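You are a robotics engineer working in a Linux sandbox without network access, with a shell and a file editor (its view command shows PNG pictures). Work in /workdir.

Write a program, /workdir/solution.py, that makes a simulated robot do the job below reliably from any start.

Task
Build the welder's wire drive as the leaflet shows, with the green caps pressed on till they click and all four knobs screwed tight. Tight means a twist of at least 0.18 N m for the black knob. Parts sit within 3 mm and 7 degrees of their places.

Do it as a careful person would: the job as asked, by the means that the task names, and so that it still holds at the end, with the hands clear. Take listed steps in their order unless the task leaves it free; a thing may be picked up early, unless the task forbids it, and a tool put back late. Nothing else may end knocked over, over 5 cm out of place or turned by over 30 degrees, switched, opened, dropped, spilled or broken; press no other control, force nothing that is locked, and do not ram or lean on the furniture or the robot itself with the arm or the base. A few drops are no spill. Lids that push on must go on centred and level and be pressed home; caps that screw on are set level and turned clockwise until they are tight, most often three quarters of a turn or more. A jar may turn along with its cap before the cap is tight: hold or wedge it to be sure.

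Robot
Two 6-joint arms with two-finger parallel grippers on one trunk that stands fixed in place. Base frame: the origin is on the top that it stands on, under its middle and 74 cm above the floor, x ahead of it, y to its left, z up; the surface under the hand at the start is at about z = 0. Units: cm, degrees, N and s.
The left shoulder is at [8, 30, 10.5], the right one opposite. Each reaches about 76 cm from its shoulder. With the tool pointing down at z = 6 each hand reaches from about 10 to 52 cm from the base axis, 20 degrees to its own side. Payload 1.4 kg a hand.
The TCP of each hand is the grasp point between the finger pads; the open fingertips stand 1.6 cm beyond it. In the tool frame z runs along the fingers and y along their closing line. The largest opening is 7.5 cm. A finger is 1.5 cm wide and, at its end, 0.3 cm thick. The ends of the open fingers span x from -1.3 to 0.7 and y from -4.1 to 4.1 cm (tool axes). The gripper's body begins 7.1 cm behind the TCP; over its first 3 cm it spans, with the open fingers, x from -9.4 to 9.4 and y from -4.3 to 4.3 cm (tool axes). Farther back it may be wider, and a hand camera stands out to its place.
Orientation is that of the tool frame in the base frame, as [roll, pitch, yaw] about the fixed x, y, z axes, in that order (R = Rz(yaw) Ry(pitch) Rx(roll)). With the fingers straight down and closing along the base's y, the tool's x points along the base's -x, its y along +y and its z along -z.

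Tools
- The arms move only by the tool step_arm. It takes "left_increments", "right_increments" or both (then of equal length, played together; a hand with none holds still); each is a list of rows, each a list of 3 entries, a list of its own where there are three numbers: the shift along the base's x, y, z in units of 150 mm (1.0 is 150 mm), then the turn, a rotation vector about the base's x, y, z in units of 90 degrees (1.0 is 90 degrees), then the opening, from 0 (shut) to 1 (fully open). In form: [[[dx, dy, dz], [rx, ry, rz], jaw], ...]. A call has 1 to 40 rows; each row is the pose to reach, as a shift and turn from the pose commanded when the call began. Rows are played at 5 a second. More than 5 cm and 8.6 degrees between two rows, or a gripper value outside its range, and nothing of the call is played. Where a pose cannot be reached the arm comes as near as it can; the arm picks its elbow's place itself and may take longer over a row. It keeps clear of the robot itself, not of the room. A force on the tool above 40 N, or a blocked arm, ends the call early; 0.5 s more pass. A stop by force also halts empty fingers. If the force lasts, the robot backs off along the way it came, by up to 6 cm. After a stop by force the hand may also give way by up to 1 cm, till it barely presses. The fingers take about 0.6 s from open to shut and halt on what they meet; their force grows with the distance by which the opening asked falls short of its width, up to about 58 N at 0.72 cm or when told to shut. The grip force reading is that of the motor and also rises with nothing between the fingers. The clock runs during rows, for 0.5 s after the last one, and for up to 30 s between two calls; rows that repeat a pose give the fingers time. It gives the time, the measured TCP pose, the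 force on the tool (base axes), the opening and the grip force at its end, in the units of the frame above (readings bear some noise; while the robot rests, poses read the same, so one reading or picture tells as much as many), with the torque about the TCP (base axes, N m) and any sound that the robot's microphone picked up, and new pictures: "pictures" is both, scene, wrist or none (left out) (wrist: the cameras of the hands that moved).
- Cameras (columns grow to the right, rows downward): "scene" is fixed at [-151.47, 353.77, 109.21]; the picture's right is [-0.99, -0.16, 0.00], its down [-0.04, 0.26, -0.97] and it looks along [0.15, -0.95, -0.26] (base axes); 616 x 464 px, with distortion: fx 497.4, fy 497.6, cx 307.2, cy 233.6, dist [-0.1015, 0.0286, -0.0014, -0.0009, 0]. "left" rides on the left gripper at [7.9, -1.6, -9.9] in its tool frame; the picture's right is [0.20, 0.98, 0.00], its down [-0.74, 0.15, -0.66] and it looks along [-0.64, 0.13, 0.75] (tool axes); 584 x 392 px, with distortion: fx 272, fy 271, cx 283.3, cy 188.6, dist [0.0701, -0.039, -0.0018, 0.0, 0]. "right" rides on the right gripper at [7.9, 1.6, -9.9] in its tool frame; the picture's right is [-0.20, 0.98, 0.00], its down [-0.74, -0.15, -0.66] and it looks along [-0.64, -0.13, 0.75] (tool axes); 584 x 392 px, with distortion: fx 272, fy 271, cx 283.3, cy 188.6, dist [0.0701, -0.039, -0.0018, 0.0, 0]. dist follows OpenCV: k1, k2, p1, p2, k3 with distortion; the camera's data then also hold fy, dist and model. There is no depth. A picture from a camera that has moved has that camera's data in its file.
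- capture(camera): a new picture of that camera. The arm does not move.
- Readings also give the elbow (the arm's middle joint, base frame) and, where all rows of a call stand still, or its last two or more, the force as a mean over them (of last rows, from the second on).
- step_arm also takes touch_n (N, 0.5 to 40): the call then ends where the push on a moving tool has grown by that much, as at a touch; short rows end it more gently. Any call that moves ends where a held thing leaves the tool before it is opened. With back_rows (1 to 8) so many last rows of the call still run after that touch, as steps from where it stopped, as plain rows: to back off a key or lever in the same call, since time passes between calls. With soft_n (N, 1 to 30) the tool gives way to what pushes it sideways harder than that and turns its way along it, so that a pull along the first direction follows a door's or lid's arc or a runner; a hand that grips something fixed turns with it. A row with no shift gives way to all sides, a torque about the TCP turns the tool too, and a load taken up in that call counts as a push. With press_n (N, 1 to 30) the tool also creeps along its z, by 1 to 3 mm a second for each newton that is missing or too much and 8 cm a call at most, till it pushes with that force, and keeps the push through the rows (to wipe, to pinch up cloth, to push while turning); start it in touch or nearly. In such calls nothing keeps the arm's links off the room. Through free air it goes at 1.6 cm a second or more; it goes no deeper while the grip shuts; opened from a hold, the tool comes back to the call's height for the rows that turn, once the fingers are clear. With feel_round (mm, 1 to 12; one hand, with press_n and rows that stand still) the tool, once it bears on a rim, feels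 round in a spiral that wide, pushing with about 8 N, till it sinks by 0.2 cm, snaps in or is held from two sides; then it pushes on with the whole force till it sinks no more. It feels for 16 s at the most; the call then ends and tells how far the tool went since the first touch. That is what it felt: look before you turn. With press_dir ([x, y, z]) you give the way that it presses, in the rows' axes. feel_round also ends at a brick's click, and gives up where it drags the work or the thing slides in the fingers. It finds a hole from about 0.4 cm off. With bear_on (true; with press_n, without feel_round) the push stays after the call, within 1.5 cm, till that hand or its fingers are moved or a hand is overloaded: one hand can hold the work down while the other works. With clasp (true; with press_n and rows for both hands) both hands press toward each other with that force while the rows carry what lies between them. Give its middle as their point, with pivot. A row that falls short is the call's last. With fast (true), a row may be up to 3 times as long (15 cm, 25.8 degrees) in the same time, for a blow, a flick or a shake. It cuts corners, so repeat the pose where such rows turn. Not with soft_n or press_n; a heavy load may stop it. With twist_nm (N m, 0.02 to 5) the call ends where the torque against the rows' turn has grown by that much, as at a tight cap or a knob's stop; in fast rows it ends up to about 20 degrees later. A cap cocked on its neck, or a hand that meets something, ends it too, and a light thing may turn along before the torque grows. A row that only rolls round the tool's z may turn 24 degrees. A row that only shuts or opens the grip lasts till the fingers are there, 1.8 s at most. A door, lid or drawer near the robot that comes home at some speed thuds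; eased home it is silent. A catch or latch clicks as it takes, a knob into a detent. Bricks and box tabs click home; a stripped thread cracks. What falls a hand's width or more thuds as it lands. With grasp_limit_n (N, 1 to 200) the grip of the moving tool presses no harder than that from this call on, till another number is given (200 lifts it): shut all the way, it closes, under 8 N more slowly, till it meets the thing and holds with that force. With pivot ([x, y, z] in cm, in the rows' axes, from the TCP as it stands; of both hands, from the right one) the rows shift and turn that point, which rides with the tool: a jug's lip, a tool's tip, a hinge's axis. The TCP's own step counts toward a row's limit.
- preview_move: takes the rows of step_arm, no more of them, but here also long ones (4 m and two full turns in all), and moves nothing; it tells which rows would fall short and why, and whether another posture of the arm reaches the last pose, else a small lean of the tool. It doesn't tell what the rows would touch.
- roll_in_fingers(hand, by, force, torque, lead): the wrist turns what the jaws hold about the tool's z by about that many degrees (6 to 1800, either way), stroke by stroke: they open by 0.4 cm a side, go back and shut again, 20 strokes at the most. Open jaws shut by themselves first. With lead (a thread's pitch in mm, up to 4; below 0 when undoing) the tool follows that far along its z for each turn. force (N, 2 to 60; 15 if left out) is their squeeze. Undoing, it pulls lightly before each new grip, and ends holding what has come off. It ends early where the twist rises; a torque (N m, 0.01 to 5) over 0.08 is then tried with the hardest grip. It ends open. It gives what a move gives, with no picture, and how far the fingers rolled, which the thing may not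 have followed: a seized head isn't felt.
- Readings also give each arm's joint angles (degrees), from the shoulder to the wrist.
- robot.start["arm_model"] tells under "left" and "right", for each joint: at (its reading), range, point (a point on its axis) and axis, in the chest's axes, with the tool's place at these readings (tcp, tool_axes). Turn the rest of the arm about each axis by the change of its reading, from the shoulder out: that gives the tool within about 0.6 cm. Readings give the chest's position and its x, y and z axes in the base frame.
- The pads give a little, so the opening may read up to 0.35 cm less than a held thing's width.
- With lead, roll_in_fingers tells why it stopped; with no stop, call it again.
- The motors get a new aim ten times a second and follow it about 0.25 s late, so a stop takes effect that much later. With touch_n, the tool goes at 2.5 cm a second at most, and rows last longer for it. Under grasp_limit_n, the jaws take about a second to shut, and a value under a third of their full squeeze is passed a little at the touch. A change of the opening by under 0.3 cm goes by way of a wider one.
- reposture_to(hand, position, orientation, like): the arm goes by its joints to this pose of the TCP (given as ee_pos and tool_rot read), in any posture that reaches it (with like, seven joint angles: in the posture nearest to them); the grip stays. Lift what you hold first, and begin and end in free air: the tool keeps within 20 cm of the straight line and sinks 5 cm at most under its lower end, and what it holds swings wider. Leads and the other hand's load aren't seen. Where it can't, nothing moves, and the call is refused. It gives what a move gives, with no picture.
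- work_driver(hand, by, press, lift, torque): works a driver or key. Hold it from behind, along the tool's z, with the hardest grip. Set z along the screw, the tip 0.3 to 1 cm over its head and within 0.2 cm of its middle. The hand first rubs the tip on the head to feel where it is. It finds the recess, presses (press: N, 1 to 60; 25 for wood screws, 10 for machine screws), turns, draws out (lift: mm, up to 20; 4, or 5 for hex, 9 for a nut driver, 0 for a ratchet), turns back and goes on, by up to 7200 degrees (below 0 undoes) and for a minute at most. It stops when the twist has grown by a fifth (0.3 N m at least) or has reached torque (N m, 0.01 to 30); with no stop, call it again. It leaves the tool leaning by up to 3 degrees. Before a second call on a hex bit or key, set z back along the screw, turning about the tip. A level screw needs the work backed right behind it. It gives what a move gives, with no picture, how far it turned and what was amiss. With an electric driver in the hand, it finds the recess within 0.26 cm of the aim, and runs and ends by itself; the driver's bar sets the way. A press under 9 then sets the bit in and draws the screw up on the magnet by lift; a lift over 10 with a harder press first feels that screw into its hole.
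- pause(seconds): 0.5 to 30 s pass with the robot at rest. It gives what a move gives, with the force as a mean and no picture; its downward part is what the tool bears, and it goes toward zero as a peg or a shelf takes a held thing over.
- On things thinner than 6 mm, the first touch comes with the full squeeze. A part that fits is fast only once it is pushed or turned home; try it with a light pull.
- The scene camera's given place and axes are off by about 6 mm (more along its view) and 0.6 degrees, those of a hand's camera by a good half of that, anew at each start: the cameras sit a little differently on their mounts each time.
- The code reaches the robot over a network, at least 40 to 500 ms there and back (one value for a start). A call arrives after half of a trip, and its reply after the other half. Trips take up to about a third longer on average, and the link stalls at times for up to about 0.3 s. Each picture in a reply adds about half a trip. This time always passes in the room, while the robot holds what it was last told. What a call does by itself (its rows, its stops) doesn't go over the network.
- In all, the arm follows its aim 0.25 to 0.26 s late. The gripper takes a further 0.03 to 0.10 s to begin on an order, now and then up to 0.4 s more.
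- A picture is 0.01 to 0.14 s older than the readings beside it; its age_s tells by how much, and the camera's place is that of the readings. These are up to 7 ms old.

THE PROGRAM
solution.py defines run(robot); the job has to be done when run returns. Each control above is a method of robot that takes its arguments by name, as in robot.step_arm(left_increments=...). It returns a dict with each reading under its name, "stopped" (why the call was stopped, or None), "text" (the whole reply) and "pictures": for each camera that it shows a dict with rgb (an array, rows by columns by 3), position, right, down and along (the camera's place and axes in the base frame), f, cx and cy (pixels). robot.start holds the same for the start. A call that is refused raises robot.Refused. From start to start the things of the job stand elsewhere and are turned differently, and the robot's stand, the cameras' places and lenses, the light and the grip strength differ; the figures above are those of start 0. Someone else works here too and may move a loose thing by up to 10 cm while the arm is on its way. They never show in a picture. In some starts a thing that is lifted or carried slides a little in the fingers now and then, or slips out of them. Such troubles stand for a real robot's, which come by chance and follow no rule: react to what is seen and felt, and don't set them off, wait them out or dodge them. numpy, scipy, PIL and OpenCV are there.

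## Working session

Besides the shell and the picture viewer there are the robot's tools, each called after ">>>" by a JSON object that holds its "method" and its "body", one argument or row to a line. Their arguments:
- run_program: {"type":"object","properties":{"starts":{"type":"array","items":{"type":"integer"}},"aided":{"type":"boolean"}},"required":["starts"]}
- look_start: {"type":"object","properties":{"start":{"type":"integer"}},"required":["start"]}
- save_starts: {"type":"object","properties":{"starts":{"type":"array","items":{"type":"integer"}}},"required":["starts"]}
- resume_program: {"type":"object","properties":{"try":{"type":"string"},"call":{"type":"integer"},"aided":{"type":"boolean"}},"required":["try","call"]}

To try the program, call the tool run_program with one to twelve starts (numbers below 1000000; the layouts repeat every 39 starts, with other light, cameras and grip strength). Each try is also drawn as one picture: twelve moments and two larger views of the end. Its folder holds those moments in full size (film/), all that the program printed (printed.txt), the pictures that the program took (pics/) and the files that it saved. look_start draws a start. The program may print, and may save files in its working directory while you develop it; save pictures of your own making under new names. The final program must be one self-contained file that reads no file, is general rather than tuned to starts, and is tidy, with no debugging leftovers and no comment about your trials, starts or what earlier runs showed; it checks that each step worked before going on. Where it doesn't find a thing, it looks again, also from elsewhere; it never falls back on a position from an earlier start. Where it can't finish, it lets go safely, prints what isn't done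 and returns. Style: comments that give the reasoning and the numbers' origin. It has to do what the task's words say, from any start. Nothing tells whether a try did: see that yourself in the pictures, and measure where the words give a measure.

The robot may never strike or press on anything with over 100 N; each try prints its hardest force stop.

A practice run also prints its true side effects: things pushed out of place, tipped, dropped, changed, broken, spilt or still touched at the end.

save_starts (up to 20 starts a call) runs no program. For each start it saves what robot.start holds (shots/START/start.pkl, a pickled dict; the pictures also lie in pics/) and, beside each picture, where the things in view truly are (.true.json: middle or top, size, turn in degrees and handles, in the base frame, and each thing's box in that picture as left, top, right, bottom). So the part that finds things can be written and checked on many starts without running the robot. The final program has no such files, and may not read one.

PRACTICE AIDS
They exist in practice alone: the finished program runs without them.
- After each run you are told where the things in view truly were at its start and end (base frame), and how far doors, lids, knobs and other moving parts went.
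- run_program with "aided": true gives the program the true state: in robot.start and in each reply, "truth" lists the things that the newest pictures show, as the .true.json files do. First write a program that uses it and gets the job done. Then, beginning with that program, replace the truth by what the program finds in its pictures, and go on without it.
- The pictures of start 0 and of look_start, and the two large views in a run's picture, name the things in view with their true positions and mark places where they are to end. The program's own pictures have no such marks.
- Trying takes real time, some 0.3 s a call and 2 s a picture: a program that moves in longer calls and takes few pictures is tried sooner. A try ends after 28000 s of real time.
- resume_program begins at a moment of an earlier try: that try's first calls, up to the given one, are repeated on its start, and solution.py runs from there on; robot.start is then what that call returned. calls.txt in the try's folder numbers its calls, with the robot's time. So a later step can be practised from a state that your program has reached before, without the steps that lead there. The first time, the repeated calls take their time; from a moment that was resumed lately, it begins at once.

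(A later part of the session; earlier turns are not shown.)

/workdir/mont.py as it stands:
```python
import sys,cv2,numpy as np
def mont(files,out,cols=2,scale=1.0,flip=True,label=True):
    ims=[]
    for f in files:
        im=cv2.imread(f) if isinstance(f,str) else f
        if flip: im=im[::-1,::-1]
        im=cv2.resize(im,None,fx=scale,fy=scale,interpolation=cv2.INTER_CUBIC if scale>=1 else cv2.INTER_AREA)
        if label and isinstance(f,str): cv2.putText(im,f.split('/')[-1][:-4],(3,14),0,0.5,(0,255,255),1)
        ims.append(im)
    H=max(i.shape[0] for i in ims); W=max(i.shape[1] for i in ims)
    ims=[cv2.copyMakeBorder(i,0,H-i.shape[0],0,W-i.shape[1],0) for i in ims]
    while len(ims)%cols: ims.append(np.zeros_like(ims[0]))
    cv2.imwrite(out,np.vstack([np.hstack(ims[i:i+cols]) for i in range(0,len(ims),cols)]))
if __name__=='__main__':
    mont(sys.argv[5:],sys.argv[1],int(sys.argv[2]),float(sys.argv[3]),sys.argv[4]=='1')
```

```bash
cd /workdir && cat src/h_ways.py src/i_grasps.py src/j_job.py
```

```text
# ----------------------------------------------------------------------------
# Planning: ways through free air, and places to look from.
# ----------------------------------------------------------------------------
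def arm_balls(arm, postures, width):
    """The centres and radii of the balls that make up hand and forearm in each posture."""
    balls = hand_balls(width, arm.mirror)
    links, radii = arm.link_balls(postures)
    return np.hstack([apply(arm.calibration.forward(postures), balls[:, :3]), links[:, -6:]]), np.r_[balls[:, 3], radii[-6:]]


def free_room(bench, arm, postures, width):
    """The least clearance of the arm, and of what it holds, in each posture."""
    points, radii = arm_balls(arm, postures, round(width))
    if arm.held:
        load = apply(arm.calibration.forward(postures) @ inv(arm.hold), arm.held.shape.corners[::5])
        points, radii = np.hstack([points, load]), np.r_[radii, np.zeros(load.shape[1])]
    return (np.minimum(bench.clearance(arm, points, reach=8), bench.floor.above_ground(points)) - radii).min(1)


def plan_way(bench, arm, end, width, room=2.5):
    """The corners of a short way to a posture that keeps `room` from everything, except near its ends.

    The wrist cannot keep the fingers upright high above the table, so the way rises at the shoulder.
    """
    start, rise = arm.aim, -np.eye(6)[1]
    ways = [[start + a * rise, end + b * rise, end] for a, b in sorted(itertools.product((0, 7, 15, 26), repeat=2), key=sum)]
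    for a, b, drawn_in in itertools.product((7, 18), (7, 18), ((10, 65, 80), (-15, 60, 65))):
        ways.append([start + a * rise, *(np.r_[q[0], drawn_in, 90, q[5] / 2] for q in (start, end)), end + b * rise, end])
    shortfalls = []
    for way in ways:
        postures = np.vstack([np.linspace(a, b, int(abs((b - a) / [3, 3, 3, 6, 6, 12]).max()) + 2)
                              for a, b in zip([start] + way, way)])
        clear, tips = free_room(bench, arm, postures, width), arm.model.forward(postures)[:, :3, 3]
        wanted = np.min([clear[n] - 0.4 + 0.25 * np.linalg.norm(tips - tips[n], axis=1) for n in (0, -1)], 0)
        shortfalls.append((np.minimum(wanted, room) - clear).max() + 99 * (arm.model.margin(np.array(way[1:])).min() < 0))
        if shortfalls[-1] <= 0:
            return way
    if min(shortfalls) > 0.6 * room:
        raise Trouble(f"no free way for the {arm.name} arm")
    return ways[np.argmin(shortfalls)]


def viewpoints(bench, arm, points, weights, distances, chance, room=3.0):
    """Random free postures that look at these points, with how well each sees each point (0 for not at all)."""
    count = 1500
    aims = points[chance.choice(len(points), count, p=weights / weights.sum())]
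    leans = np.c_[heading(aims - arm.base), -chance.uniform(-10, 55, count), chance.normal(0, 12, count)]
    tools = np.tile(np.eye(4), (count, 1, 1))
    tools[:, :3, :3] = (Rotation.from_euler("ZYX", leans, degrees=True).as_matrix() @ DOWN
                        @ Rotation.from_rotvec(np.outer(chance.uniform(-115, 115, count), Z), degrees=True).as_matrix())
    # The aim goes into that half of the picture which the fingers leave free.
    ahead = apply(arm.mount, np.outer(chance.uniform(*distances, count), unit((0, -0.22, 1))))
    tools[:, :3, 3] = aims - apply(tools, ahead[:, None])[:, 0]
    postures = arm.calibration.inverse(tools)
    steep = unit(apply(tools, arm.mount[:3, 3]) - aims)[:, 2] > 0.55
    chosen = np.flatnonzero((arm.model.margin(postures) > 4) & steep)[:120]
    if len(chosen):
        chosen = chosen[free_room(bench, arm, postures[chosen], arm.opening) > room][:50]
    fingers = gripper(round(arm.opening), arm.mirror), np.eye(4)
    free = ~grown(np.pad(arm.view.seen_from(arm.mount).silhouette(*fingers)[1:-1, 1:-1], 1, constant_values=True), 14)
    result = []
    for n in chosen:
        view = arm.view.seen_from(tools[n] @ arm.mount)
        shown = view.sample(free, points, False) & view.shows(points, [(BULK, bench.body, 0)])
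        result.append((postures[n], shown * np.minimum(distances[0] * 1.3 / np.linalg.norm(points - view.eye, axis=1), 1) ** 3))
    return result


# ----------------------------------------------------------------------------
# Planning: how to hold a part, and by way of which places on the table it gets to its seat.
# ----------------------------------------------------------------------------
TIP = BLADE[:, 2].max()
HOVER = 4.5  # the hand waits this far behind a grasp, where its camera sees the whole part
HOP = 2.0  # the cost of picking a part up once more; all other costs are weighed against this


def backed(tool, distance):
    return shifted(tool, -distance * tool[..., :3, 2])


class Holds:
    """All holds in which only the pads touch a kind of part. Each is the tool's pose in the part's frame."""

    def __init__(self, kind):
        found = []
        for point, line, width, (x, depth), risk in PINCHES[kind]:
            balls = np.vstack([hand_balls(width + extra) for extra in (0.3, 1.5)])
            for y, pitch in itertools.product([line, -line][:1 + (len(likenesses(kind)) == 1)], np.arange(0, 360, 7.5)):
                z = rot(y, pitch) @ -Z
                hold = pose(np.c_[np.cross(y, z), y, z], point) @ pose(None, (-x, 0, depth - TIP))
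                if (SHAPES[kind].distance(apply(hold, balls[:, :3])) > balls[:, 3]).all():
                    found.append((hold, width, risk, balls))
        self.poses, self.widths, self.risks, balls = map(np.array, zip(*found))
        self.grasps = likenesses(kind)[:, None] @ self.poses
        ups = (rests(kind)[:, None, None] @ self.grasps)[..., 2, :]
        heights = np.einsum("rlhi,hbi->rlhb", ups[..., :3], balls[..., :3]) + ups[..., 3:]
        self.above_table = (heights > 1.3 * balls[..., 3]).all(-1)
        # A part let go with a tilt of up to 15 degrees falls into its rest, so one hold can stand in for its neighbours.
        y, z = self.poses[:, :3, 1], self.poses[:, :3, 2]
        tilts = np.degrees(np.arccos(np.clip(z @ z.T, -1, 1)))
        self.swaps = np.where((y @ y.T > 0.99) & (self.risks == self.risks[:, None]) & (tilts < 16), (tilts / 9) ** 2, np.inf)


holds = functools.lru_cache(maxsize=None)(Holds)


def strain(arm, tools, lift, fussy=False):
    """The cost of tool poses for their lean, their reach and the nearness of joint limits, on the way there too."""
    ways = tools, shifted(tools, lift * Z), backed(tools, HOVER * (not fussy))
    margin = np.min([arm.model.margin(arm.calibration.inverse(way, rough=True)) for way in ways], 0)
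    lean = np.degrees(np.arccos(np.clip(-tools[..., 2, 2], -1, 1))) / 42  # a little beyond this the hand grazes the table
    far = np.maximum(np.linalg.norm(tools[..., :2, 3] - arm.base[:2], axis=-1) - 35, 0) / 25
    return np.where(margin > 3, 4 / np.maximum(margin, 3) + lean ** 8 + (lean ** 2 + far ** 2) * (1 + 5 * fussy), np.inf)


def crowding(bench, arm, tools, opening, part):
    """The cost of tool poses for the nearness of other things. Coarser balls want more room."""
    points, radii = arm_balls(arm, arm.calibration.inverse(tools), round(opening, 1))
    slack = ((bench.clearance(arm, points, part, reach=7) - radii) / np.minimum(0.2 + 0.55 * radii, 1.1)).min(1)
    sunk = np.maximum(1.3 * radii - bench.floor.above_ground(points, margin=0.5), 0).max(1)
    return np.where((slack > 0.2) & (sunk < 0.8), np.maximum(1.5 / np.maximum(slack, 0.2) - 0.5, 0) + 8 * sunk, np.inf)


def stance(bench, arm, part, T, hold, width, lift, fussy=False):
    """The cost, tool pose and opening of the best way to have a part at the pose T in this hold."""
    tools = T @ likenesses(part.kind) @ hold
    costs, options = strain(arm, tools, lift, fussy), [(np.inf, None, None)]
    tools, costs = tools[costs < np.inf], costs[costs < np.inf]
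    for extra, risk in ([(0.6, 0)] if fussy else [(1.5, 0), (0.8, 1.2)]) if len(tools) else []:
        total = costs + risk + crowding(bench, arm, tools, width + extra, part)
        options.append((total.min(), tools[total.argmin()], width + extra))
    return min(options, key=lambda option: option[0])


def places(bench, arms, part):
    """Poses in which a part could be set down on free, even ground near each arm and between them, with their rests."""
    floor, radius = bench.floor, part.shape.radius
    even = (abs(floor.board) > radius + 1.5) & (depth_in(floor.unknown) < -radius - 2) & (CELLS[..., 0] > 6)
    cells = (CELLS + BOARD_HEIGHT * (floor.board > 0)[..., None] * Z)[::5, ::5][even[::5, ::5]]
    room = np.min([bench.clearance(arms[0], cells + z * Z, part, reach=10) for z in (1, 6)], 0)
    awkward = [np.maximum(abs(np.linalg.norm(cells - arm.base, axis=1) - 30) - 5, 0) / 3 for arm in arms]
    spots = []
    for drawback in awkward + [sum(awkward)]:
        merit = np.minimum(room, 9) - drawback - 99 * (room < radius + 2)
        for _ in range(3 if len(cells) else 0):
            spots.append(np.argmax(merit))
            merit[np.linalg.norm(cells - cells[spots[-1]], axis=1) < 9] -= 20
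    found = [(pose(None, cells[spot]) @ spin @ rest, n) for spot in set(spots) for n, rest in enumerate(rests(part.kind))
             for spin in spins(360 if part.kind in ROUND and abs(rest[2, 2]) > 0.9 else 45)]
    return [np.array(column) for column in zip(*found)] if found else (np.zeros((0, 4, 4)), np.zeros(0, int))


def least_strain(arms, kind, poses, allowed, lift, fussy=False):
    """The strain of the best likeness, for each pose of a part, each arm and each hold."""
    grasps = holds(kind).grasps
    at, like, hold = np.nonzero(allowed & (np.einsum("pi,lhi->plh", poses[:, 2, :3], grasps[..., :3, 2]) < -0.48))
    costs = np.full((len(poses), len(arms), grasps.shape[1]), np.inf)
    for n, arm in enumerate(arms):
        np.minimum.at(costs[:, n], (at, hold), strain(arm, poses[at] @ grasps[like, hold], lift, fussy))
    return costs


class Route:
    """The cheapest way of a part to its seat. Stops on the table pass it to the other hand or set it upright.

    The first hop is made by `arm`, which opens to `opening` and takes the part in `hold`, where it is `width` wide.
    It lets go at the pose `drop`, where the part then has the pose `stop`. Both are None for the seat.
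    """

    def __init__(self, bench, arms, part, seat, lift):
        self.bench, self.arms, self.part, self.lift, self.stances = bench, arms, part, lift, {}
        # The measured height is less sure than that the part lies on the table or on a board.
        bottom = apply(part.T, part.shape.corners)[:, 2].min()
        level = bottom if bottom > 1.6 else BOARD_HEIGHT * (bottom > BOARD_HEIGHT / 2)
        self.poses = np.array([seat, shifted(part.T, (level - bottom) * Z)])
        self.costs = np.vstack([least_strain(arms, part.kind, self.poses[:1], True, lift, fussy=True),
                                least_strain(arms, part.kind, self.poses[1:], True, 1)])
        self.cost = self.solve()
        if self.cost >= self.costs[0].min() + self.costs[1].min() + 2 * HOP + 0.5:
            poses, numbers = places(bench, arms, part)
            self.poses = np.vstack([self.poses, poses])
            self.costs = np.vstack([self.costs, least_strain(arms, part.kind, poses, holds(part.kind).above_table[numbers], 3)])
            self.cost = self.solve()

    def solve(self):
        """Find the best way by strain alone, add the crowding along it, which is slow to reckon, and repeat until it stays best."""
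        held = holds(self.part.kind)
        for _ in range(400):
            value = np.full(len(self.poses), np.inf)
            seating = self.costs[0] + 3 * held.risks
            for _ in range(5):
                arriving = self.costs + value[:, None, None]
                arriving[1] = np.inf
                stopping = arriving.min(0)[:, None] + held.swaps
                leaving = self.costs + np.minimum(seating, stopping.min(2)) + held.risks + HOP
                value[1:] = leaving[1:].min((1, 2))
            if value[1] == np.inf:
                break
            way, node = [], 1
            while node and len(way) < 10:
                arm, hold = np.unravel_index(leaving[node].argmin(), leaving[node].shape)
                swap = stopping[arm, hold].argmin()
                direct = seating[arm, hold] <= stopping[arm, hold, swap]
                way += [(node, arm, hold), (0, arm, hold) if direct else (arriving[:, arm, swap].argmin(), arm, swap)]
                node = way[-1][0]
            if all(key in self.stances for key in way):
                (_, arm, hold), (node, _, _) = way[:2]
                self.arm, self.width = self.arms[arm], held.widths[hold]
                _, tool, self.opening = self.stances[way[0]]
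                self.hold = inv(self.poses[1]) @ tool
                self.stop, self.drop = (self.poses[node], self.stances[way[1]][1]) if node else (None, None)
                return value[1]
            for key in set(way) - set(self.stances):
                node, arm, hold = key
                self.stances[key] = stance(self.bench, self.arms[arm], self.part, self.poses[node], held.poses[hold],
                                           held.widths[hold], (self.lift, 1, 3)[min(node, 2)], fussy=node == 0)
                self.costs[key] = self.stances[key][0]
        return np.inf


# ----------------------------------------------------------------------------
# The robot at the bench: getting its bearings and searching.
# ----------------------------------------------------------------------------
PARK = np.array([0, -29, 84, 50, 90, 0.0])  # joint angles with the hand high up and drawn in
KIT = {"pinion": 1, "gear": 2, "arm": 2, "tensioner": 2, "yellow": 2, "orange": 1, "steel": 2, "roller": 2, "cap": 2, "knob": 4}


class Scout:
    def __init__(self, robot):
        self.link = Link(robot)
        self.bench = Bench([Arm(self.link, name) for name in ("right", "left")])
        self.arms = []  # those that are calibrated
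        self.chance = np.random.default_rng(0)

    def travel(self, arm, posture, opening=None):
        """Go to a posture through free air, with the other arm out of the way."""
        for other in self.bench.arms:
            if other is not arm and abs(other.aim - PARK).max() > 5:
                other.follow(plan_way(self.bench, other, PARK, other.width))
        room = 2.5 if arm in self.arms else 4.0
        if not arm.follow(plan_way(self.bench, arm, posture, max(arm.width, opening or 0), room), opening):
            raise Trouble(f"the {arm.name} arm was stopped on its way: {self.link.reply['stopped']}")

    def locate_body(self):
        """Swing each hand over the table in front of the robot until the body shows."""
        arms = self.bench.arms
        for arm in arms:
            arm.follow([arm.aim - 20 * np.eye(6)[1], PARK], 3.5)
            arm.find_mount(arm.picture())
        for lean, swings in (15, (0, 30, 55)), (30, (42, 15, -15)), (15, (70, 42, 15, -15)):
            for arm in arms:
                for inward in swings:
                    turn = rot(Z, inward * arm.mirror)
                    T = pose(turn @ rot(Y, -lean) @ DOWN, arm.base + turn @ (20, 0, 17 + lean / 5))
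                    self.travel(arm, arm.model.inverse(T), 7.5)
                    view = arm.look()
                    match = find_body(view, arm.fingers(view))
                    if match.support > 0.42:
                        middle = view.at_height(view.project(match.T[:3, 3]), PLATE_HEIGHT)
                        self.bench.body = pose(rot(Z, heading(match.T[:3, 0])), middle)
                        self.learn(arm, view, match)
                        return arm
        raise Trouble("the drive's body is nowhere to be seen")

    def learn(self, arm, view, match):
        """The body stands still, so where it seems to be tells where the camera truly is."""
        body = self.bench.body
        view.camera = body @ inv(match.T) @ view.camera
        arm.calibration.learn(arm.joints, view.camera @ inv(arm.mount), apply(body, BODY.middle), match.information)

    def calibrate(self, arm):
        """Look at the body in postures as unlike as can be. An arm that cannot get near enough stays unused."""
        bench, sightings = self.bench, arm.calibration.sightings
        points = apply(bench.body, BODY.points[BODY.points[:, 2] > -0.2][::12]) + 0.3 * Z
        arm.opening, tried = 7.5, [PARK, arm.aim]
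        for _ in range(10):
            bench.digest()
            options = viewpoints(bench, arm, points, np.ones(len(points)), (20, 42), self.chance, 3 if len(sightings) > 2 else 6)
            if not options or len(sightings) >= 6:
                break
            tried.append(max(options, key=lambda option: option[1].mean() ** 0.5 * np.mean(option[1] > 0) ** 2 * min(
                norm((option[0] - q) * [1, 1, 1, 1, 1, 0.3]) for q in tried))[0])
            try:
                self.travel(arm, tried[-1])
            except Trouble:
                continue
            view = arm.look()
            fingers = arm.fingers(view)
            match = view.fit(BODY, bench.body, spread_of(0.5, 2, bench.body[:3, 3] - view.eye), [fingers])
            if match.support < 0.42 or not sightings:
                match = find_body(view, fingers)
            if match.support > 0.38 and np.less(gap(match.T, bench.body), (15, 20)).all():
                self.learn(arm, view, match)
                if len(sightings) > 3:
                    bench.notice(arm, view)
        if len(sightings) > 3:
            self.arms.append(arm)

    def look_at(self, points, weights, distances):
        """Take the picture that shows most of these points. Gives the weight that it should show."""
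        options = []
        for arm in self.arms:
            arm.opening = 0.5  # nearly shut fingers hide the least
            for posture, quality in viewpoints(self.bench, arm, points, weights, distances, self.chance):
                options.append((quality @ weights / (1 + abs(posture - arm.aim).max() / 400), arm, posture))
        for gain, arm, posture in sorted(options, key=lambda option: -option[0])[:3]:
            try:
                self.travel(arm, posture, 0.5)
            except Trouble:
                continue
            self.bench.notice(arm, arm.look())
            return gain
        return 0.0

    def search(self):
        """Look at more of the table in reach that has not been seen bare, and whose cover is not a known thing."""
        floor = self.bench.floor
        reach = np.min([np.linalg.norm(CELLS - arm.base, axis=2) for arm in self.arms], 0)
        beside = np.linalg.norm(CELLS - self.bench.body[:3, 3], axis=2)
        # A small patch that looks covered is likely a part which has so far shown badly.
        small = patches(floor.unknown)[1] * CELL ** 2 < 40
        interest = (floor.unknown * (reach < 72) * (CELLS[..., 0] > 0) * np.exp(-np.maximum(floor.blocked, 0) / 12)
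                    / (1 + (beside / 50) ** 12) * np.where(small, 6 / (1 + floor.looked / 2) ** 3, (1 + floor.looked) ** -3))[::3, ::3]
        wanted = interest > 0.01 * interest.max()
        return self.look_at(CELLS[::3, ::3][wanted] + Z, interest[wanted], (26, 42))

    def missing(self):
        have = [part.kind for part in self.bench.loose + self.bench.built]
        return [kind for kind, count in KIT.items() if have.count(kind) < count]

    def get_bearings(self):
        first = self.locate_body()
        for arm in sorted(self.bench.arms, key=lambda arm: arm is not first):
            self.calibrate(arm)
        for _ in range(30):
            if not self.missing():
                break
            self.search()
```

```bash
cd /workdir && cat src/x_dev.py src/x_run12.py mk.sh see.py calls.py ed.py; ls; ls runs
```

```text
import pickle, time, os, traceback
NAME={'white drive gear':'gear','brass pinion':'pinion','grooved steel roller':'steel','black pressure roller':'roller','green axle cap':'cap','black knob':'knob','blue pressure arm':'arm','red tensioner':'tensioner','yellow wire guide':'yellow','orange middle guide':'orange'}
np.set_printoptions(precision=2,suppress=True,linewidth=200)
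cv2.setNumThreads(1)
class Spy:
    """records calls, pictures and truth"""
    def __init__(s,robot):
        s.r=robot; s.start=robot.start; s.Refused=robot.Refused; s.f=open('rec.pkl','wb'); s.txt=open('log.txt','w',buffering=1); s.n=0; s.last=robot.start; s.truth=robot.start.get('truth'); s.npic=0
        pickle.dump(('start',{},robot.start),s.f)
    def __getattr__(s,name):
        def call(**kw):
            o=getattr(s.r,name)(**kw); s.n+=1; s.truth=o.get('truth') or s.truth
            if name!='capture': s.last=o
            else: s.npic+=1
            c=dict(o); c['pictures']={h:{**p,'rgb':cv2.imencode('.png',p['rgb'],[cv2.IMWRITE_PNG_COMPRESSION,1])[1]} for h,p in (o.get('pictures') or {}).items()}
            pickle.dump((name,kw,c),s.f); s.f.flush()
            extra=[l for l in o['text'].split('\n') if not l.startswith(('left_','right_','time','chest','left joints','right joints','stops so far','stopped in row'))]
            if name!='capture' and (extra or o['stopped']): log('   >>',o['stopped'],'|',' | '.join(extra))
            return o
        return call
    def note(s,tag,data): pickle.dump(('note',tag,data),s.f)
def log(*a): print(f"{SPY.n} {SPY.last['time']:.0f}s c{time.process_time():.0f}",*a,file=SPY.txt)
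def spy(robot):
    global SPY
    SPY=Spy(robot); old=Bench.notice
    def notice(self,arm,view,*a,**k):
        r=old(self,arm,view,*a,**k)
        SPY.note('notice',dict(n=SPY.n,h=arm.name,camera=view.camera,mount=arm.mount,w=arm.width,body=self.body,stands=[x.calibration.stand for x in self.arms],loose=[(p.kind,p.T,p.distance,p.score) for p in self.loose],built=[(p.kind,p.T) for p in self.built]))
        return r
    Bench.notice=notice
    return SPY
def save_map(bench,name='map.png'):
    f=bench.floor; im=np.zeros((*f.bare.shape,3),'uint8'); im[f.bare]=(70,110,70); im[f.board>0]=(80,140,180); im[f.blocked>0]=(90,90,90); im[f.tall>0]=(60,60,140); im[f.beyond>0]=(30,30,60)
    for sh,T in bench.things(): im[cells_round(apply(T,sh.corners))]=(255,255,255)
    cv2.imwrite(name,im[70:][::-1,::-1])
def true_error(s,part):
    """true minus believed middle in body frame"""
    tr=SPY.truth or []
    for t in tr:
        if t['name']=='wire drive body': SPY.by=t['centre'][1]
    c=[t for t in tr if NAME.get(t['name'])==part.kind]
    if not c or 'by' not in SPY.__dict__: return ''
    m=apply(pose(None,(31.75,SPY.by,6.25))@inv(s.bench.body),part.middle); t=min(c,key=lambda t:norm(t['centre']-m))
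    return f"TRUE {t['centre']-m} tilt {t['tilt']} yaw {t['yaw']}"
def save_state(s,seats):
    b=s.bench; parts=b.loose+b.built
    d=dict(body=b.body,floor=b.floor.__dict__,parts=[p.__dict__ for p in parts],nloose=len(b.loose),seats=[parts.index(x.part) if x.part else None for x in seats],used=[a.name for a in s.arms],by=SPY.__dict__.get('by'),
           arms=[dict(mount=a.mount,state=a.calibration.state,sightings=a.calibration.sightings,aim=a.aim,opening=a.opening) for a in b.arms],start={k:v for k,v in SPY.first.items()})
    import gzip; pickle.dump(d,gzip.open(f"state_{SPY.last['time']:.1f}.pkl",'wb',1)); log('STATE',SPY.last['time'])
def make(robot,cls):
    """a new job, or one restored from the saved state that fits the resumed moment"""
    import glob,gzip
    r=spy(robot); seats=leaflet(); SPY.first=robot.start
    if robot.start['time']<1: s=cls(r); return s,seats
    now=robot.start; F=glob.glob(f"../*/state_{now['time']:.1f}.pkl"); d=pickle.load(gzip.open(max(F,key=os.path.getmtime))); r.start=SPY.first=d['start']; s=cls(r); s.link.reply=now; b=s.bench; SPY.note('first',d['start'])
    if d['by'] is not None: SPY.by=d['by']
    b.body=d['body']; b.floor.__dict__.update(d['floor']); parts=[Part('gear',None) for p in d['parts']]
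    for p,x in zip(parts,d['parts']): p.__dict__.update(x)
    b.loose,b.built=parts[:d['nloose']],parts[d['nloose']:]
    for x,n in zip(seats,d['seats']): x.part=None if n is None else parts[n]
    for a,x in zip(b.arms,d['arms']): a.mount,a.aim,a.opening=x['mount'],x['aim'],x['opening']; a.calibration.sightings=x['sightings']; a.calibration.adopt(x['state'])
    s.arms=[a for n in d['used'] for a in b.arms if a.name==n]
    return s,seats
def experiment(s,arm,seat,tool):
    st=lambda tag:log('  ',tag,arm.tool[:3,3]-tool[:3,3],rotvec(arm.tool@inv(tool)).round(1),'F',arm.reading('wrist_force'),arm.reading('torque'),'w',arm.width,arm.reading('finger_force'))
    def tr(): arm.look(); log('     ',true_error(s,Part(seat.kind,seat.pose(s.bench.body))))
    if seat.kind=='cap':
        for f in (12,18,25):
            arm.play([arm.aim]*10,press_n=f,press_dir=[0,0,-1]); st(f'press{f}'); tr()
        arm.play([arm.aim]*15,press_n=1,press_dir=[0,0,-1]); st('relaxed')
    if seat.kind=='knob':
        c=seat.pose(s.bench.body)[:3,3]; c=(arm.tool@inv(arm.hold))[:3,3]; s.nk=getattr(s,'nk',0)+1
        if s.nk==1:
            for by in (120,240,720,720):
                o=s.link.call('roll_in_fingers',hand=arm.name,by=by,force=20,torque=0.25,lead=1.5); arm.aim=arm.joints; st('rolled'); tr()
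                if 'tight' in o['text'] or 'twist' in o['text']: break
        else:
            T0=arm.tool; J=arm.joints[5]; sg=np.sign(arm.calibration.inverse(turned(T0,rot(Z,-5),c))[5]-J)
            A=np.arange(-200,200,5); ok=np.array([arm.model.margin(arm.calibration.inverse(turned(T0,rot(Z,a),c)))>4 for a in A]); hi=lo=40
            while hi<79 and ok[hi+1]: hi+=1
            while lo>0 and ok[lo-1]: lo-=1
            hi,lo=A[hi],A[lo]; lo=max(lo,min(-60,hi-120)); hi=min(hi,lo+120); log('range',lo,hi); a=0; tw=0.15; F=15
            for k in range(16):
                z=arm.tool[2,3]-T0[2,3]; P=lambda a,dz:arm.calibration.inverse(shifted(turned(T0,rot(Z,a),c),(z+dz)*Z))
                whole=arm.play([P(x,-.6) for x in np.linspace(a,lo,int((a-lo)/7.5)+2)],0,touching=True,twist_nm=tw); st(f'stroke tw{tw} F{F}'); tr()
                if 'crack' in s.link.reply['text']: break
                if not whole: tw+=.15; F+=8
                if tw>1: break
                arm.play([arm.joints]); arm.grip(3.5); a=heading((arm.tool@inv(T0))[:3,0]); z=arm.tool[2,3]-T0[2,3]
                arm.play([P(x,0) for x in np.linspace(a,hi,int((hi-a)/7.5)+2)]); a=hi; st('back'); arm.grip(0,grasp_limit_n=F)
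def probe(s):
    arm=s.bench.arms[0]; rng=np.random.default_rng(1); out=[]; S=arm.model.forward(arm.aim)
    while len(out)<260:
        h=rng.uniform(-110,110); R=rot(Z,h); T=pose(R@rot(Y,rng.uniform(-15,35))@rot(X,rng.normal(0,8))@DOWN@rot(Z,rng.uniform(-115,115)),arm.model.base+R@(rng.uniform(7,19),0,rng.uniform(1,14)))
        if len(out)>200: T[:2,3]=rng.uniform(2,14),rng.uniform(-14,8)
        q=arm.model.inverse(T)
        if arm.model.margin(q)<3: continue
        rows=[[((U[:3,3]-S[:3,3])/15).tolist(),(rotvec(U[:3,:3]@S[:3,:3].T)/90).tolist(),.5] for U in arm.model.forward(np.array([np.r_[q[0],0,100,70,90,q[5]],q]))]
        try: t=SPY.r.preview_move(right_increments=rows)['text']
        except Exception as e: t='EXC '+str(e)
        out.append((q,t))
    pickle.dump(out,open('probe.pkl','wb'))
def run(robot):
    s,seats=make(robot,Fitter)
    KIT.clear(); KIT.update(gear=1,arm=1,steel=1,roller=1,cap=1,knob=2)
    try:
        if s.bench.body is None: s.get_bearings(); log([a.name for a in s.arms],s.missing(),len(s.bench.loose),SPY.npic); save_map(s.bench)
        for seat in [seats[i] for i in (2,4,11,13,15,19,17)]:
            if seat.part: continue
            save_state(s,seats)
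            for attempt in range(4):
                try:
                    part=min((p for p in s.bench.loose if p.kind==seat.kind),key=lambda p:s.route(p,seat).cost+3*p.failures)
                    route,grasp=s.approach(part,seat); s.pick(part,route,grasp)
                    if route.stop is None: s.fit_in(route.arm,seat); break
                    s.set_down(route.arm,route.drop)
                except Trouble as t:
                    log('TROUBLE',t); part.failures+=1
                    for a in s.arms:
                        if a.held: s.let_go(a,2*Z)
        if SPY.by<-20: s.travel(s.bench.arms[0],PARK); probe(s)
    except Exception: log(traceback.format_exc()); print('EXC')
#!/bin/sh
cd /workdir; (printf "import os\nos.environ['OMP_NUM_THREADS']=os.environ['OPENBLAS_NUM_THREADS']='1'\n"; cat src/[a-w]_*.py src/x_dev.py "$@") > solution.py
"""see.py run n1 n2 ... : pictures (nearest at/after call n) with overlays; z suffix zooms on the fingertips"""
from dev import *
run=sys.argv[1]; calls,notes=rec(run); ims=[]; zoom=False
for a in sys.argv[2:]:
    if a=='z': zoom=True; continue
    ns=range(int(a.split('-')[0]),int(a.split('-')[-1])+1) if '-' in a else [next(i for i in range(int(a),len(calls)) if calls[i][0]=='capture')]
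    for n in ns:
        if n>=len(calls) or calls[n][0]!='capture': continue
        p=pic_of(calls[n]); N={t:d for _,t,d in notes if isinstance(d,dict) and d.get('n')==n}; items=[]; cam=np.eye(4)
        if 'sight' in N:
            d=N['sight']; cam=d['camera']; B=[(SHAPES[k],T,-.03) for k,T in d['built']]+[(gripper(round(d['w'],1),MIR[d['h']]),cam@inv(d['mount']),0)]
            if d['held'] is not None: items.append((SHAPES[d['seat'][0]],d['held'],B[-1:],(255,0,255))); B.append((SHAPES[d['seat'][0]],d['held'],0))
            else: items.append((SHAPES[d['seat'][0]],d['seat'][1],B,(0,255,255)))
            items.append((BODY,d['body'],B,(0,255,0)))
        elif 'notice' in N:
            d=N['notice']; cam=d['camera']; items=[(SHAPES[x[0]],x[1],[],(255,0,255)) for x in d['loose']]+[(SHAPES[x[0]],x[1],[],(0,255,255)) for x in d['built']]
        elif 'hold' in N:
            d=N['hold']; cam=d['mount']; items=[(SHAPES[d['kind']],d['T'],[(gripper(round(d['w'],1),MIR[d['h']]),np.eye(4),0)],(255,0,255))]
        if os.environ.get('RAW'): items=[]
        im=draw(View(p,cam),p['rgb'],items,2 if zoom else 1,(170,50,400,270) if zoom else None,.8); cv2.putText(im,str(n),(3,16),0,.6,(0,255,255),2); ims.append(im)
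if os.path.exists('pics/m.png'): os.remove('pics/m.png')
mont(ims,'pics/m.png',min(4 if zoom else 3,len(ims)),1,False)
from dev import *
calls,notes=rec(sys.argv[1])
for a in sys.argv[2:]:
  for n in range(int(a.split('-')[0]),int(a.split('-')[-1])+1):
    name,kw,o=calls[n]
    if name=='capture': print(n,'capture'); continue
    h='left' if 'left_increments' in kw or kw.get('hand')=='left' else 'right'; R=kw.get(h+'_increments')
    print(n,name[:4],h[0],f"t{o['time']:.1f}",(f"{len(R)} rows {np.array(R[-1][0])*15} {(np.array(R[-1][1])*90).round(1)} j{R[-1][2]*7.5:.2f}" if R else ''),{k:v for k,v in kw.items() if 'incre' not in k} or '','->',np.array(o[h+'_ee_pos']),np.array(o[h+'_tool_rot']),'w',o[h+'_width'],o[h+'_finger_force'],'F',o[h+'_wrist_force'],o[h+'_torque'],(o['stopped'] or '')[:90])
  print()
def sub(f,a,b):
    f='/workdir/src/'+f; s=open(f).read(); assert s.count(a)==1,(f,a,s.count(a)); open(f,'w').write(s.replace(a,b))
def cut(f,a,b,new):
    f='/workdir/src/'+f; s=open(f).read(); assert s.count(a)==1,(f,a,s.count(a)); i=s.index(a); j=s.index(b,i+1) if b else len(s); open(f,'w').write(s[:i]+new+s[j:])
P_body.pkl
P_finger.pkl
P_parts.pkl
base0.py
calls.py
cands.pkl
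cands.py
dev.py
ed.py
kin.pkl
lst.py
lst2.py
mk.sh
mont.py
pics
posed.pkl
replay.py
runs
see.py
shots
solution.py
src
src_old
start0
t1.py
t10.py
t11.py
t12.py
t13.py
t14.py
t15.py
t16.py
t17.py
t2.py
t20.py
t21.py
t22.py
t3.py
t4.py
t5.py
t6.py
t7.py
t8.py
t9.py
t_kin.py
t_log.py
viz.py
002_start1
004_start2
005_start12
005_start2
006_start18
006_start2
007_start12
007_start2
008_start0
008_start18
008_start23
008_start5
008_start7
008_start8
009_start0
009_start6
009_start8
010_start3
011_start0
011_start1
011_start2
011_start23
011_start4
011_start5
011_start6
011_start7
011_start8
011_start9
012_start0
012_start2
013_start4
013_start9
```

View /workdir/start0/pics/000_scene.png

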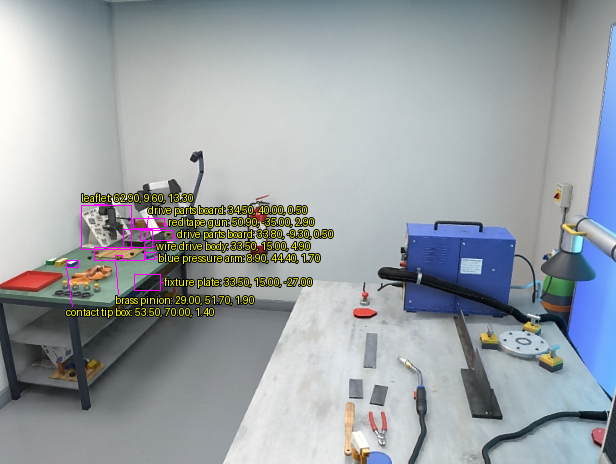

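```bash
cd /workdir && ls pics | head -50; cat dev.py; tail -60 runs/013_start9/log.txt | cut -c1-260; cat runs/013_start9/printed.txt | head
```

```text
a.png
f.png
m.png
map0.png
maps.png
import os
os.environ['OMP_NUM_THREADS']=os.environ['OPENBLAS_NUM_THREADS']='1'
import glob,pickle,time,sys
for _f in sorted(glob.glob('/workdir/src/[a-w]_*.py')): exec(compile(open(_f).read(),_f,'exec'))
from mont import mont
np.set_printoptions(precision=2,suppress=True,linewidth=170)
def campose(p): return pose(Rotation.from_matrix(np.array([p['right'],p['down'],p['along']]).T).as_matrix(),p['position'])
def load(n): return pickle.load(open(f'/workdir/runs/{n}/log.pkl','rb'))
def draw(view,rgb,items,scale=2,box=None,gamma=1.0):
    im=(255*(rgb[:,:,::-1]/255.)**gamma).astype('uint8')
    x0,y0,x1,y1=[int(v) for v in box] if box is not None else (0,0,584,392)
    im=np.pad(im,((300,300),(300,300),(0,0)))[y0+300:y1+300,x0+300:x1+300]
    im=cv2.resize(im,None,fx=scale,fy=scale,interpolation=cv2.INTER_CUBIC)
    for shape,T,bl,col in items:
        for p in view.outline(shape,T,bl)[1]:
            cv2.circle(im,tuple(np.round(((p-[x0,y0]+.5)*scale-.5)*4).astype(int).tolist()),3 if scale>1.5 else 1,col,-1,cv2.LINE_AA,2)
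    return np.ascontiguousarray(im[::-1,::-1])
def tune(make,P,free,obs,iters=6,prior=0.15,verbose=True):
    """obs: groups sharing one pose error: dict(views=[(view,T0,arg,blockers)], about, spread, state)"""
    from scipy.spatial import cKDTree
    P0=dict(P); n=len(free)
    for it in range(iters):
        cache={}
        def shapes(arg):
            if arg not in cache:
                S=make(P,arg); D=[]
                key=lambda S:np.hstack([S.points,0.3*S.sides.sum(0)])
                for k in free:
                    S2=make({**P,k:P[k]+0.002},arg); d,i=cKDTree(key(S2)).query(key(S)); dd=S2.points[i]-S.points
                    t=unit(S.strokes); dd-=t*np.sum(dd*t,1,keepdims=True); dd[np.linalg.norm(dd,axis=1)>0.01]=0; D.append(dd/0.002)
                cache[arg]=S,np.array(D).reshape(n,-1,3) if n else np.zeros((0,len(S.points),3)),cKDTree(S.points)
            return cache[arg]
        H=np.eye(n)/prior**2; g=np.array([(P0[k]-P[k]) for k in free])/prior**2; back=[]; sup=[]
        blur=max(0.7,o_blur*0.7**it)
        for o in obs:
            m=o['spread'].shape[1]; A=np.zeros((n+m,n+m)); b=np.zeros(n+m); A[n:,n:]=np.eye(m); b[n:]=-o['state']; ch=o['spread']@o['state']
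            for v,T0,arg,bl in o['views']:
                S,D,tree=shapes(arg); T=moved(T0,ch,o['about']); pts,px,nr,ln=v.outline(S,T,bl)
                if len(pts)<5: continue
                idx=tree.query(apply(inv(T),pts))[1]
                push=np.stack([np.sum((v.project(pts+.01*a)-px)*nr,1)*100 for a in (X,Y,Z)],1)
                J=np.hstack([np.einsum('kni,ni->nk',D[:,idx],push@T[:3,:3]),np.hstack([push,np.radians(np.cross(pts-o['about']-ch[:3],push))])@o['spread']])
                off,st=v.crossings(px,nr,3*blur+1); sh=st*np.exp(-.5*np.minimum((off/blur)**2,60)); sup.append(sh.max(1)@ln/ln.sum())
                sh*=(ln/5/(0.15+sh.sum(1)))[:,None]/blur**2
                A+=(J.T*sh.sum(1))@J; b+=(sh*off).sum(1)@J
            K=np.linalg.inv(A[n:,n:]); H+=A[:n,:n]-A[:n,n:]@K@A[n:,:n]; g+=b[:n]-A[:n,n:]@K@b[n:]; back.append((K,A[n:,:n],b[n:]))
        d=np.linalg.solve(H,g)
        for k,x in zip(free,d): P[k]+=x
        for o,(K,B,b) in zip(obs,back): o['state']=o['state']+K@(b-B@d)
    if verbose: print('support',np.mean(sup).round(3),' '.join(f'{k}={P[k]:.3f}({s:.2f})' for k,s in zip(free,np.sqrt(np.diag(np.linalg.inv(H))))))
    return P
o_blur=1.5
MIR={'left':-1,'right':1}
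def mount_of(shots,h):
    R=[]
    for s in [s for s in shots if s['h']==h][:6]:
        v=View(s['pic'],inv(s['T'])@campose(s['pic'])); G=gripper(round(s['w'],2),MIR[h]); M=v.fit(G,np.eye(4),spread_of(.3,.2,G.middle-v.eye)); R.append((M.support,inv(M.T)@v.camera))
    return max(R,key=lambda r:r[0])[1],R
def fing(s,v,mount,g=.08): return (gripper(round(s['w'],1),MIR[s['h']]),v.camera@inv(mount),g)
NAME={'white drive gear':'gear','brass pinion':'pinion','grooved steel roller':'steel','black pressure roller':'roller','green axle cap':'cap','black knob':'knob','blue pressure arm':'arm','red tensioner':'tensioner','yellow wire guide':'yellow','orange middle guide':'orange'}
def rec(run):
    f=open(f'/workdir/runs/{run}/rec.pkl','rb'); calls=[]; notes=[]
    while True:
        try: r=pickle.load(f)
        except Exception: break
        (notes if r[0]=='note' else calls).append(r)
    return calls,notes
def pic_of(call):
    p=dict(next(iter(call[2]['pictures'].values())))
    if p['rgb'].ndim<3: p['rgb']=cv2.imdecode(p['rgb'],1)
    return p
class Fake:
    def __init__(s,start): s.start=start
def true_body(calls):
    return pose(None,(31.75,[t['centre'][1] for c in calls for t in c[2].get('truth') or [] if t['name']=='wire drive body'][0],6.25))
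def runs(*pats): return [os.path.basename(p) for pat in pats for p in sorted(glob.glob(f'/workdir/runs/{pat}'),key=lambda p:(p.split('start')[0],int(p.split('start')[1])))]
def crop(v,pic,point,cm,items=(),size=200,text=None):
    c=v.project(point); R=max(int(cm*v.scale(point)),8); c=np.clip(np.round(c),R-290,np.array([584,392])+290-R)
    im=cv2.resize(draw(v,pic['rgb'],items,size/2/R,(*(c-R),*(c+R)),.75),(size,size))
    if text:
        for i,t in enumerate(text.split('\n')): cv2.putText(im,t,(2,12+13*i),0,.42,(0,0,0),3); cv2.putText(im,t,(2,12+13*i),0,.42,(0,255,255),1)
    return im
237 619s c33    >> stopped in row 3 (right hand): the force on the tool passed its limit at 40 N (the readings are from after the stop); the commanded pose is now the measured one | 
237 619s c33   down 0.94 [-0.99  0.44  2.88] [2.4, 0.3, 1.5]
238 637s c33    >> None | the right tool went since the first touch: [-0.04, -0.08, 0.05]
239 640s c33   felt [-1.04  0.1   2.76] [-1.7, 0.7, 5.4]
240 640s c33   hold w 2.57 sup 0.47 [-0.05  0.01 -0.01] [-0.38 -3.02  1.17]
240 640s c33   body sup 0.59 [-0.05 -0.18 -0.03] [-0.57  0.45 -0.27]
240 640s c33   part [-0.9   0.37  2.85] tilt 5.7 TRUE [ 0.17 -0.13 -0.34] tilt 6 yaw -108.0
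240 640s c33 range -45 45
241 642s c33    stroke tw0.15 F15 [-0.58 -0.23  2.76] [  7.   -1.  -44.4] F [1.4, -0.5, 8.2] [0.07, 0.05, 0.03] w 2.57 36.4
242 642s c33       TRUE [-0.37 -0.3   2.5 ] tilt 5 yaw -152.0
245 648s c33    back [-0.93 -0.04  1.56] [ 5.9  1.6 43.9] F [-2.8, -1.4, -1.3] [0.07, -0.01, -0.04] w 3.48 0.1
247 653s c33    stroke tw0.15 F15 [-0.21  0.7   1.55] [  9.3  -3.6 -45.2] F [3.8, 3.1, 1.0] [-0.07, 0.14, 0.0] w 2.62 13.3
248 653s c33       TRUE [-0.17  0.    2.4 ] tilt 2 yaw 126.0
251 658s c33    back [-0.87 -0.05  1.7 ] [ 6.1  2.4 43.9] F [3.5, 1.9, 1.4] [-0.02, 0.09, -0.04] w 3.5 0.1
253 664s c33    stroke tw0.15 F15 [-0.26  0.77  1.74] [  9.   -3.9 -45. ] F [4.3, 2.9, 0.9] [0.04, -0.01, 0.07] w 2.59 13.3
254 664s c33       TRUE [-0.17  0.3   2.4 ] tilt 3 yaw 37.0
257 669s c33    back [-0.87  0.08  1.99] [ 6.5  2.4 44.4] F [0.6, -0.5, 1.9] [-0.02, 0.02, -0.01] w 3.5 0.1
259 676s c33    stroke tw0.15 F15 [-0.29  0.73  2.08] [  9.2  -3.8 -44.9] F [4.6, 1.3, 0.8] [0.07, 0.04, 0.07] w 2.64 14.3
260 676s c34       TRUE [-0.07  0.8   2.6 ] tilt 6 yaw -36.0
263 681s c34    back [-0.96 -0.04  2.17] [ 6.4  2.2 43.9] F [-2.2, -0.7, -1.1] [-0.01, -0.01, -0.02] w 3.53 0.2
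265 687s c34    stroke tw0.15 F15 [-0.71  0.29  2.26] [  7.2  -4.6 -45.7] F [-0.8, -1.0, 0.8] [-0.03, -0.06, 0.03] w 0.0 0.1
266 687s c34       TRUE [ 0.13  4.3  -2.  ] tilt 99 yaw -15.0
269 692s c34    back [-0.8   0.36  2.4 ] [ 6.8  1.9 44.2] F [-2.1, 0.7, -0.9] [0.06, 0.0, -0.03] w 3.5 0.0
271 698s c34    stroke tw0.15 F15 [-0.54  0.47  2.17] [  7.5  -4.1 -45.4] F [2.3, 0.9, 1.0] [0.0, 0.0, 0.03] w 0.0 10.0
272 698s c34       TRUE [ 0.13  4.3  -2.  ] tilt 99 yaw -11.0
275 704s c34    back [-1.83  0.09  2.28] [ 4.4  2.7 44. ] F [-4.4, -1.1, -2.5] [0.02, 0.0, -0.04] w 3.5 0.2
277 711s c34    stroke tw0.15 F15 [-1.15  0.56  2.25] [  6.9  -2.8 -44.8] F [-0.9, -1.2, 1.6] [0.01, 0.09, 0.05] w 0.0 11.7
278 711s c34       TRUE [ 0.03  4.   -2.1 ] tilt 100 yaw 30.0
281 716s c34    back [-0.84  0.32  2.25] [ 6.1  1.8 44.4] F [-1.5, -0.6, -1.3] [0.07, -0.02, 0.0] w 3.5 0.1
283 722s c34    stroke tw0.15 F15 [-0.56  0.52  2.19] [  7.5  -4.5 -45.8] F [-1.5, 0.3, -0.6] [-0.03, -0.08, -0.03] w 0.0 10.0
284 722s c34       TRUE [ 0.03  4.   -2.1 ] tilt 100 yaw 30.0
287 727s c34    back [-1.5   0.29  2.26] [ 4.9  2.5 44.7] F [0.1, 0.1, 0.4] [0.03, 0.01, -0.05] w 3.5 0.1
289 734s c34    stroke tw0.15 F15 [-1.11  0.57  2.24] [  7.3  -3.4 -45. ] F [3.1, -0.2, 4.0] [0.02, 0.1, 0.07] w 0.0 9.5
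290 734s c34       TRUE [ 0.03  4.   -2.1 ] tilt 100 yaw 30.0
293 740s c34    back [-0.97  0.32  2.26] [ 6.2  2.  44.4] F [-3.0, -1.8, -3.4] [0.05, -0.06, 0.0] w 3.5 0.0
295 747s c34    stroke tw0.15 F15 [-0.57  0.56  2.18] [  7.5  -4.3 -45.3] F [-0.6, -2.0, 0.4] [-0.05, -0.08, 0.04] w 0.0 6.8
296 747s c34       TRUE [ 0.03  4.   -2.1 ] tilt 100 yaw 30.0
299 752s c34    back [-1.65  0.28  2.35] [ 4.7  2.5 44.5] F [-3.0, -0.8, -2.1] [0.05, -0.03, -0.07] w 3.5 0.0
301 760s c34    stroke tw0.15 F15 [-1.08  0.53  2.24] [  7.1  -2.8 -45.2] F [2.5, 0.6, 1.3] [0.05, 0.02, 0.07] w 0.0 8.4
302 760s c34       TRUE [ 0.03  4.   -2.1 ] tilt 100 yaw 30.0
305 765s c34    back [-0.93  0.36  2.22] [ 6.5  2.  44.4] F [1.6, 0.6, 1.0] [0.05, 0.08, -0.04] w 3.5 0.0
307 771s c34    stroke tw0.15 F15 [-0.56  0.49  2.22] [  7.5  -3.9 -45.3] F [2.8, 0.3, 1.7] [0.0, -0.01, 0.0] w 0.0 7.1
308 771s c34       TRUE [ 0.03  4.   -2.1 ] tilt 100 yaw 30.0
311 776s c34    back [-1.21  0.2   2.42] [ 5.5  2.6 44.7] F [-5.5, -1.5, -1.8] [0.06, 0.03, -0.04] w 3.5 0.0
313 783s c34    stroke tw0.15 F15 [-0.57  0.54  2.21] [  7.2  -3.9 -45.6] F [2.6, -0.6, 1.3] [0.03, 0.03, 0.03] w 0.0 10.6
314 783s c34       TRUE [ 0.03  4.   -2.1 ] tilt 100 yaw 30.0
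317 788s c34    back [-0.91  0.37  2.42] [ 6.1  2.1 44.1] F [-3.0, -0.6, -2.6] [0.04, -0.05, -0.05] w 3.5 0.1
319 795s c34    stroke tw0.15 F15 [-0.57  0.52  2.18] [  7.6  -4.  -45.1] F [1.2, -0.4, -0.7] [0.02, -0.03, 0.06] w 0.0 11.2
320 795s c34       TRUE [ 0.03  4.   -2.1 ] tilt 100 yaw 30.0
323 800s c34    back [-1.41  0.19  2.36] [ 5.2  2.8 44.7] F [-3.6, -1.6, -1.6] [0.04, 0.0, -0.05] w 3.5 0.2
325 808s c34    stroke tw0.15 F15 [-0.94  0.56  2.27] [  7.4  -3.6 -45.2] F [-0.6, -0.7, 0.8] [0.03, -0.01, 0.06] w 0.0 13.1
326 808s c35       TRUE [ 0.03  4.   -2.1 ] tilt 100 yaw 30.0
329 813s c35    back [-0.98  0.3   2.13] [ 5.9  1.7 44. ] F [-0.3, 0.5, -0.5] [0.01, 0.02, -0.06] w 3.5 0.1
331 820s c35    stroke tw0.15 F15 [-0.9   0.48  2.26] [  6.9  -4.1 -44.8] F [0.4, -0.7, 2.7] [-0.03, 0.02, 0.03] w 0.0 1.1
332 820s c35       TRUE [ 0.03  4.   -2.1 ] tilt 100 yaw 30.0
335 825s c35    back [-1.18  0.32  2.43] [ 6.3  2.3 44.7] F [-1.1, -1.2, -0.4] [0.03, 0.02, -0.04] w 3.5 0.1
339 831s c35    >> None | right hand out of reach, approached as far as the arm can: row 4 (row 4: joint 4 at its end (1 is at the shoulder); short by 0.6 cm and 0.0 degrees)
340 832s c35    >> None | right hand out of reach, approached as far as the arm can: row 1 (row 1: joint 4 at its end (1 is at the shoulder); short by 1.0 cm and 0.0 degrees)
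341 832s c35   body sup 0.59 [-0.12  0.12  0.01] [-0.06  0.15 -0.08]
341 832s c35   RESULT knob TRUE [ 0.03  4.   -2.1 ] tilt 100 yaw 30.0
```

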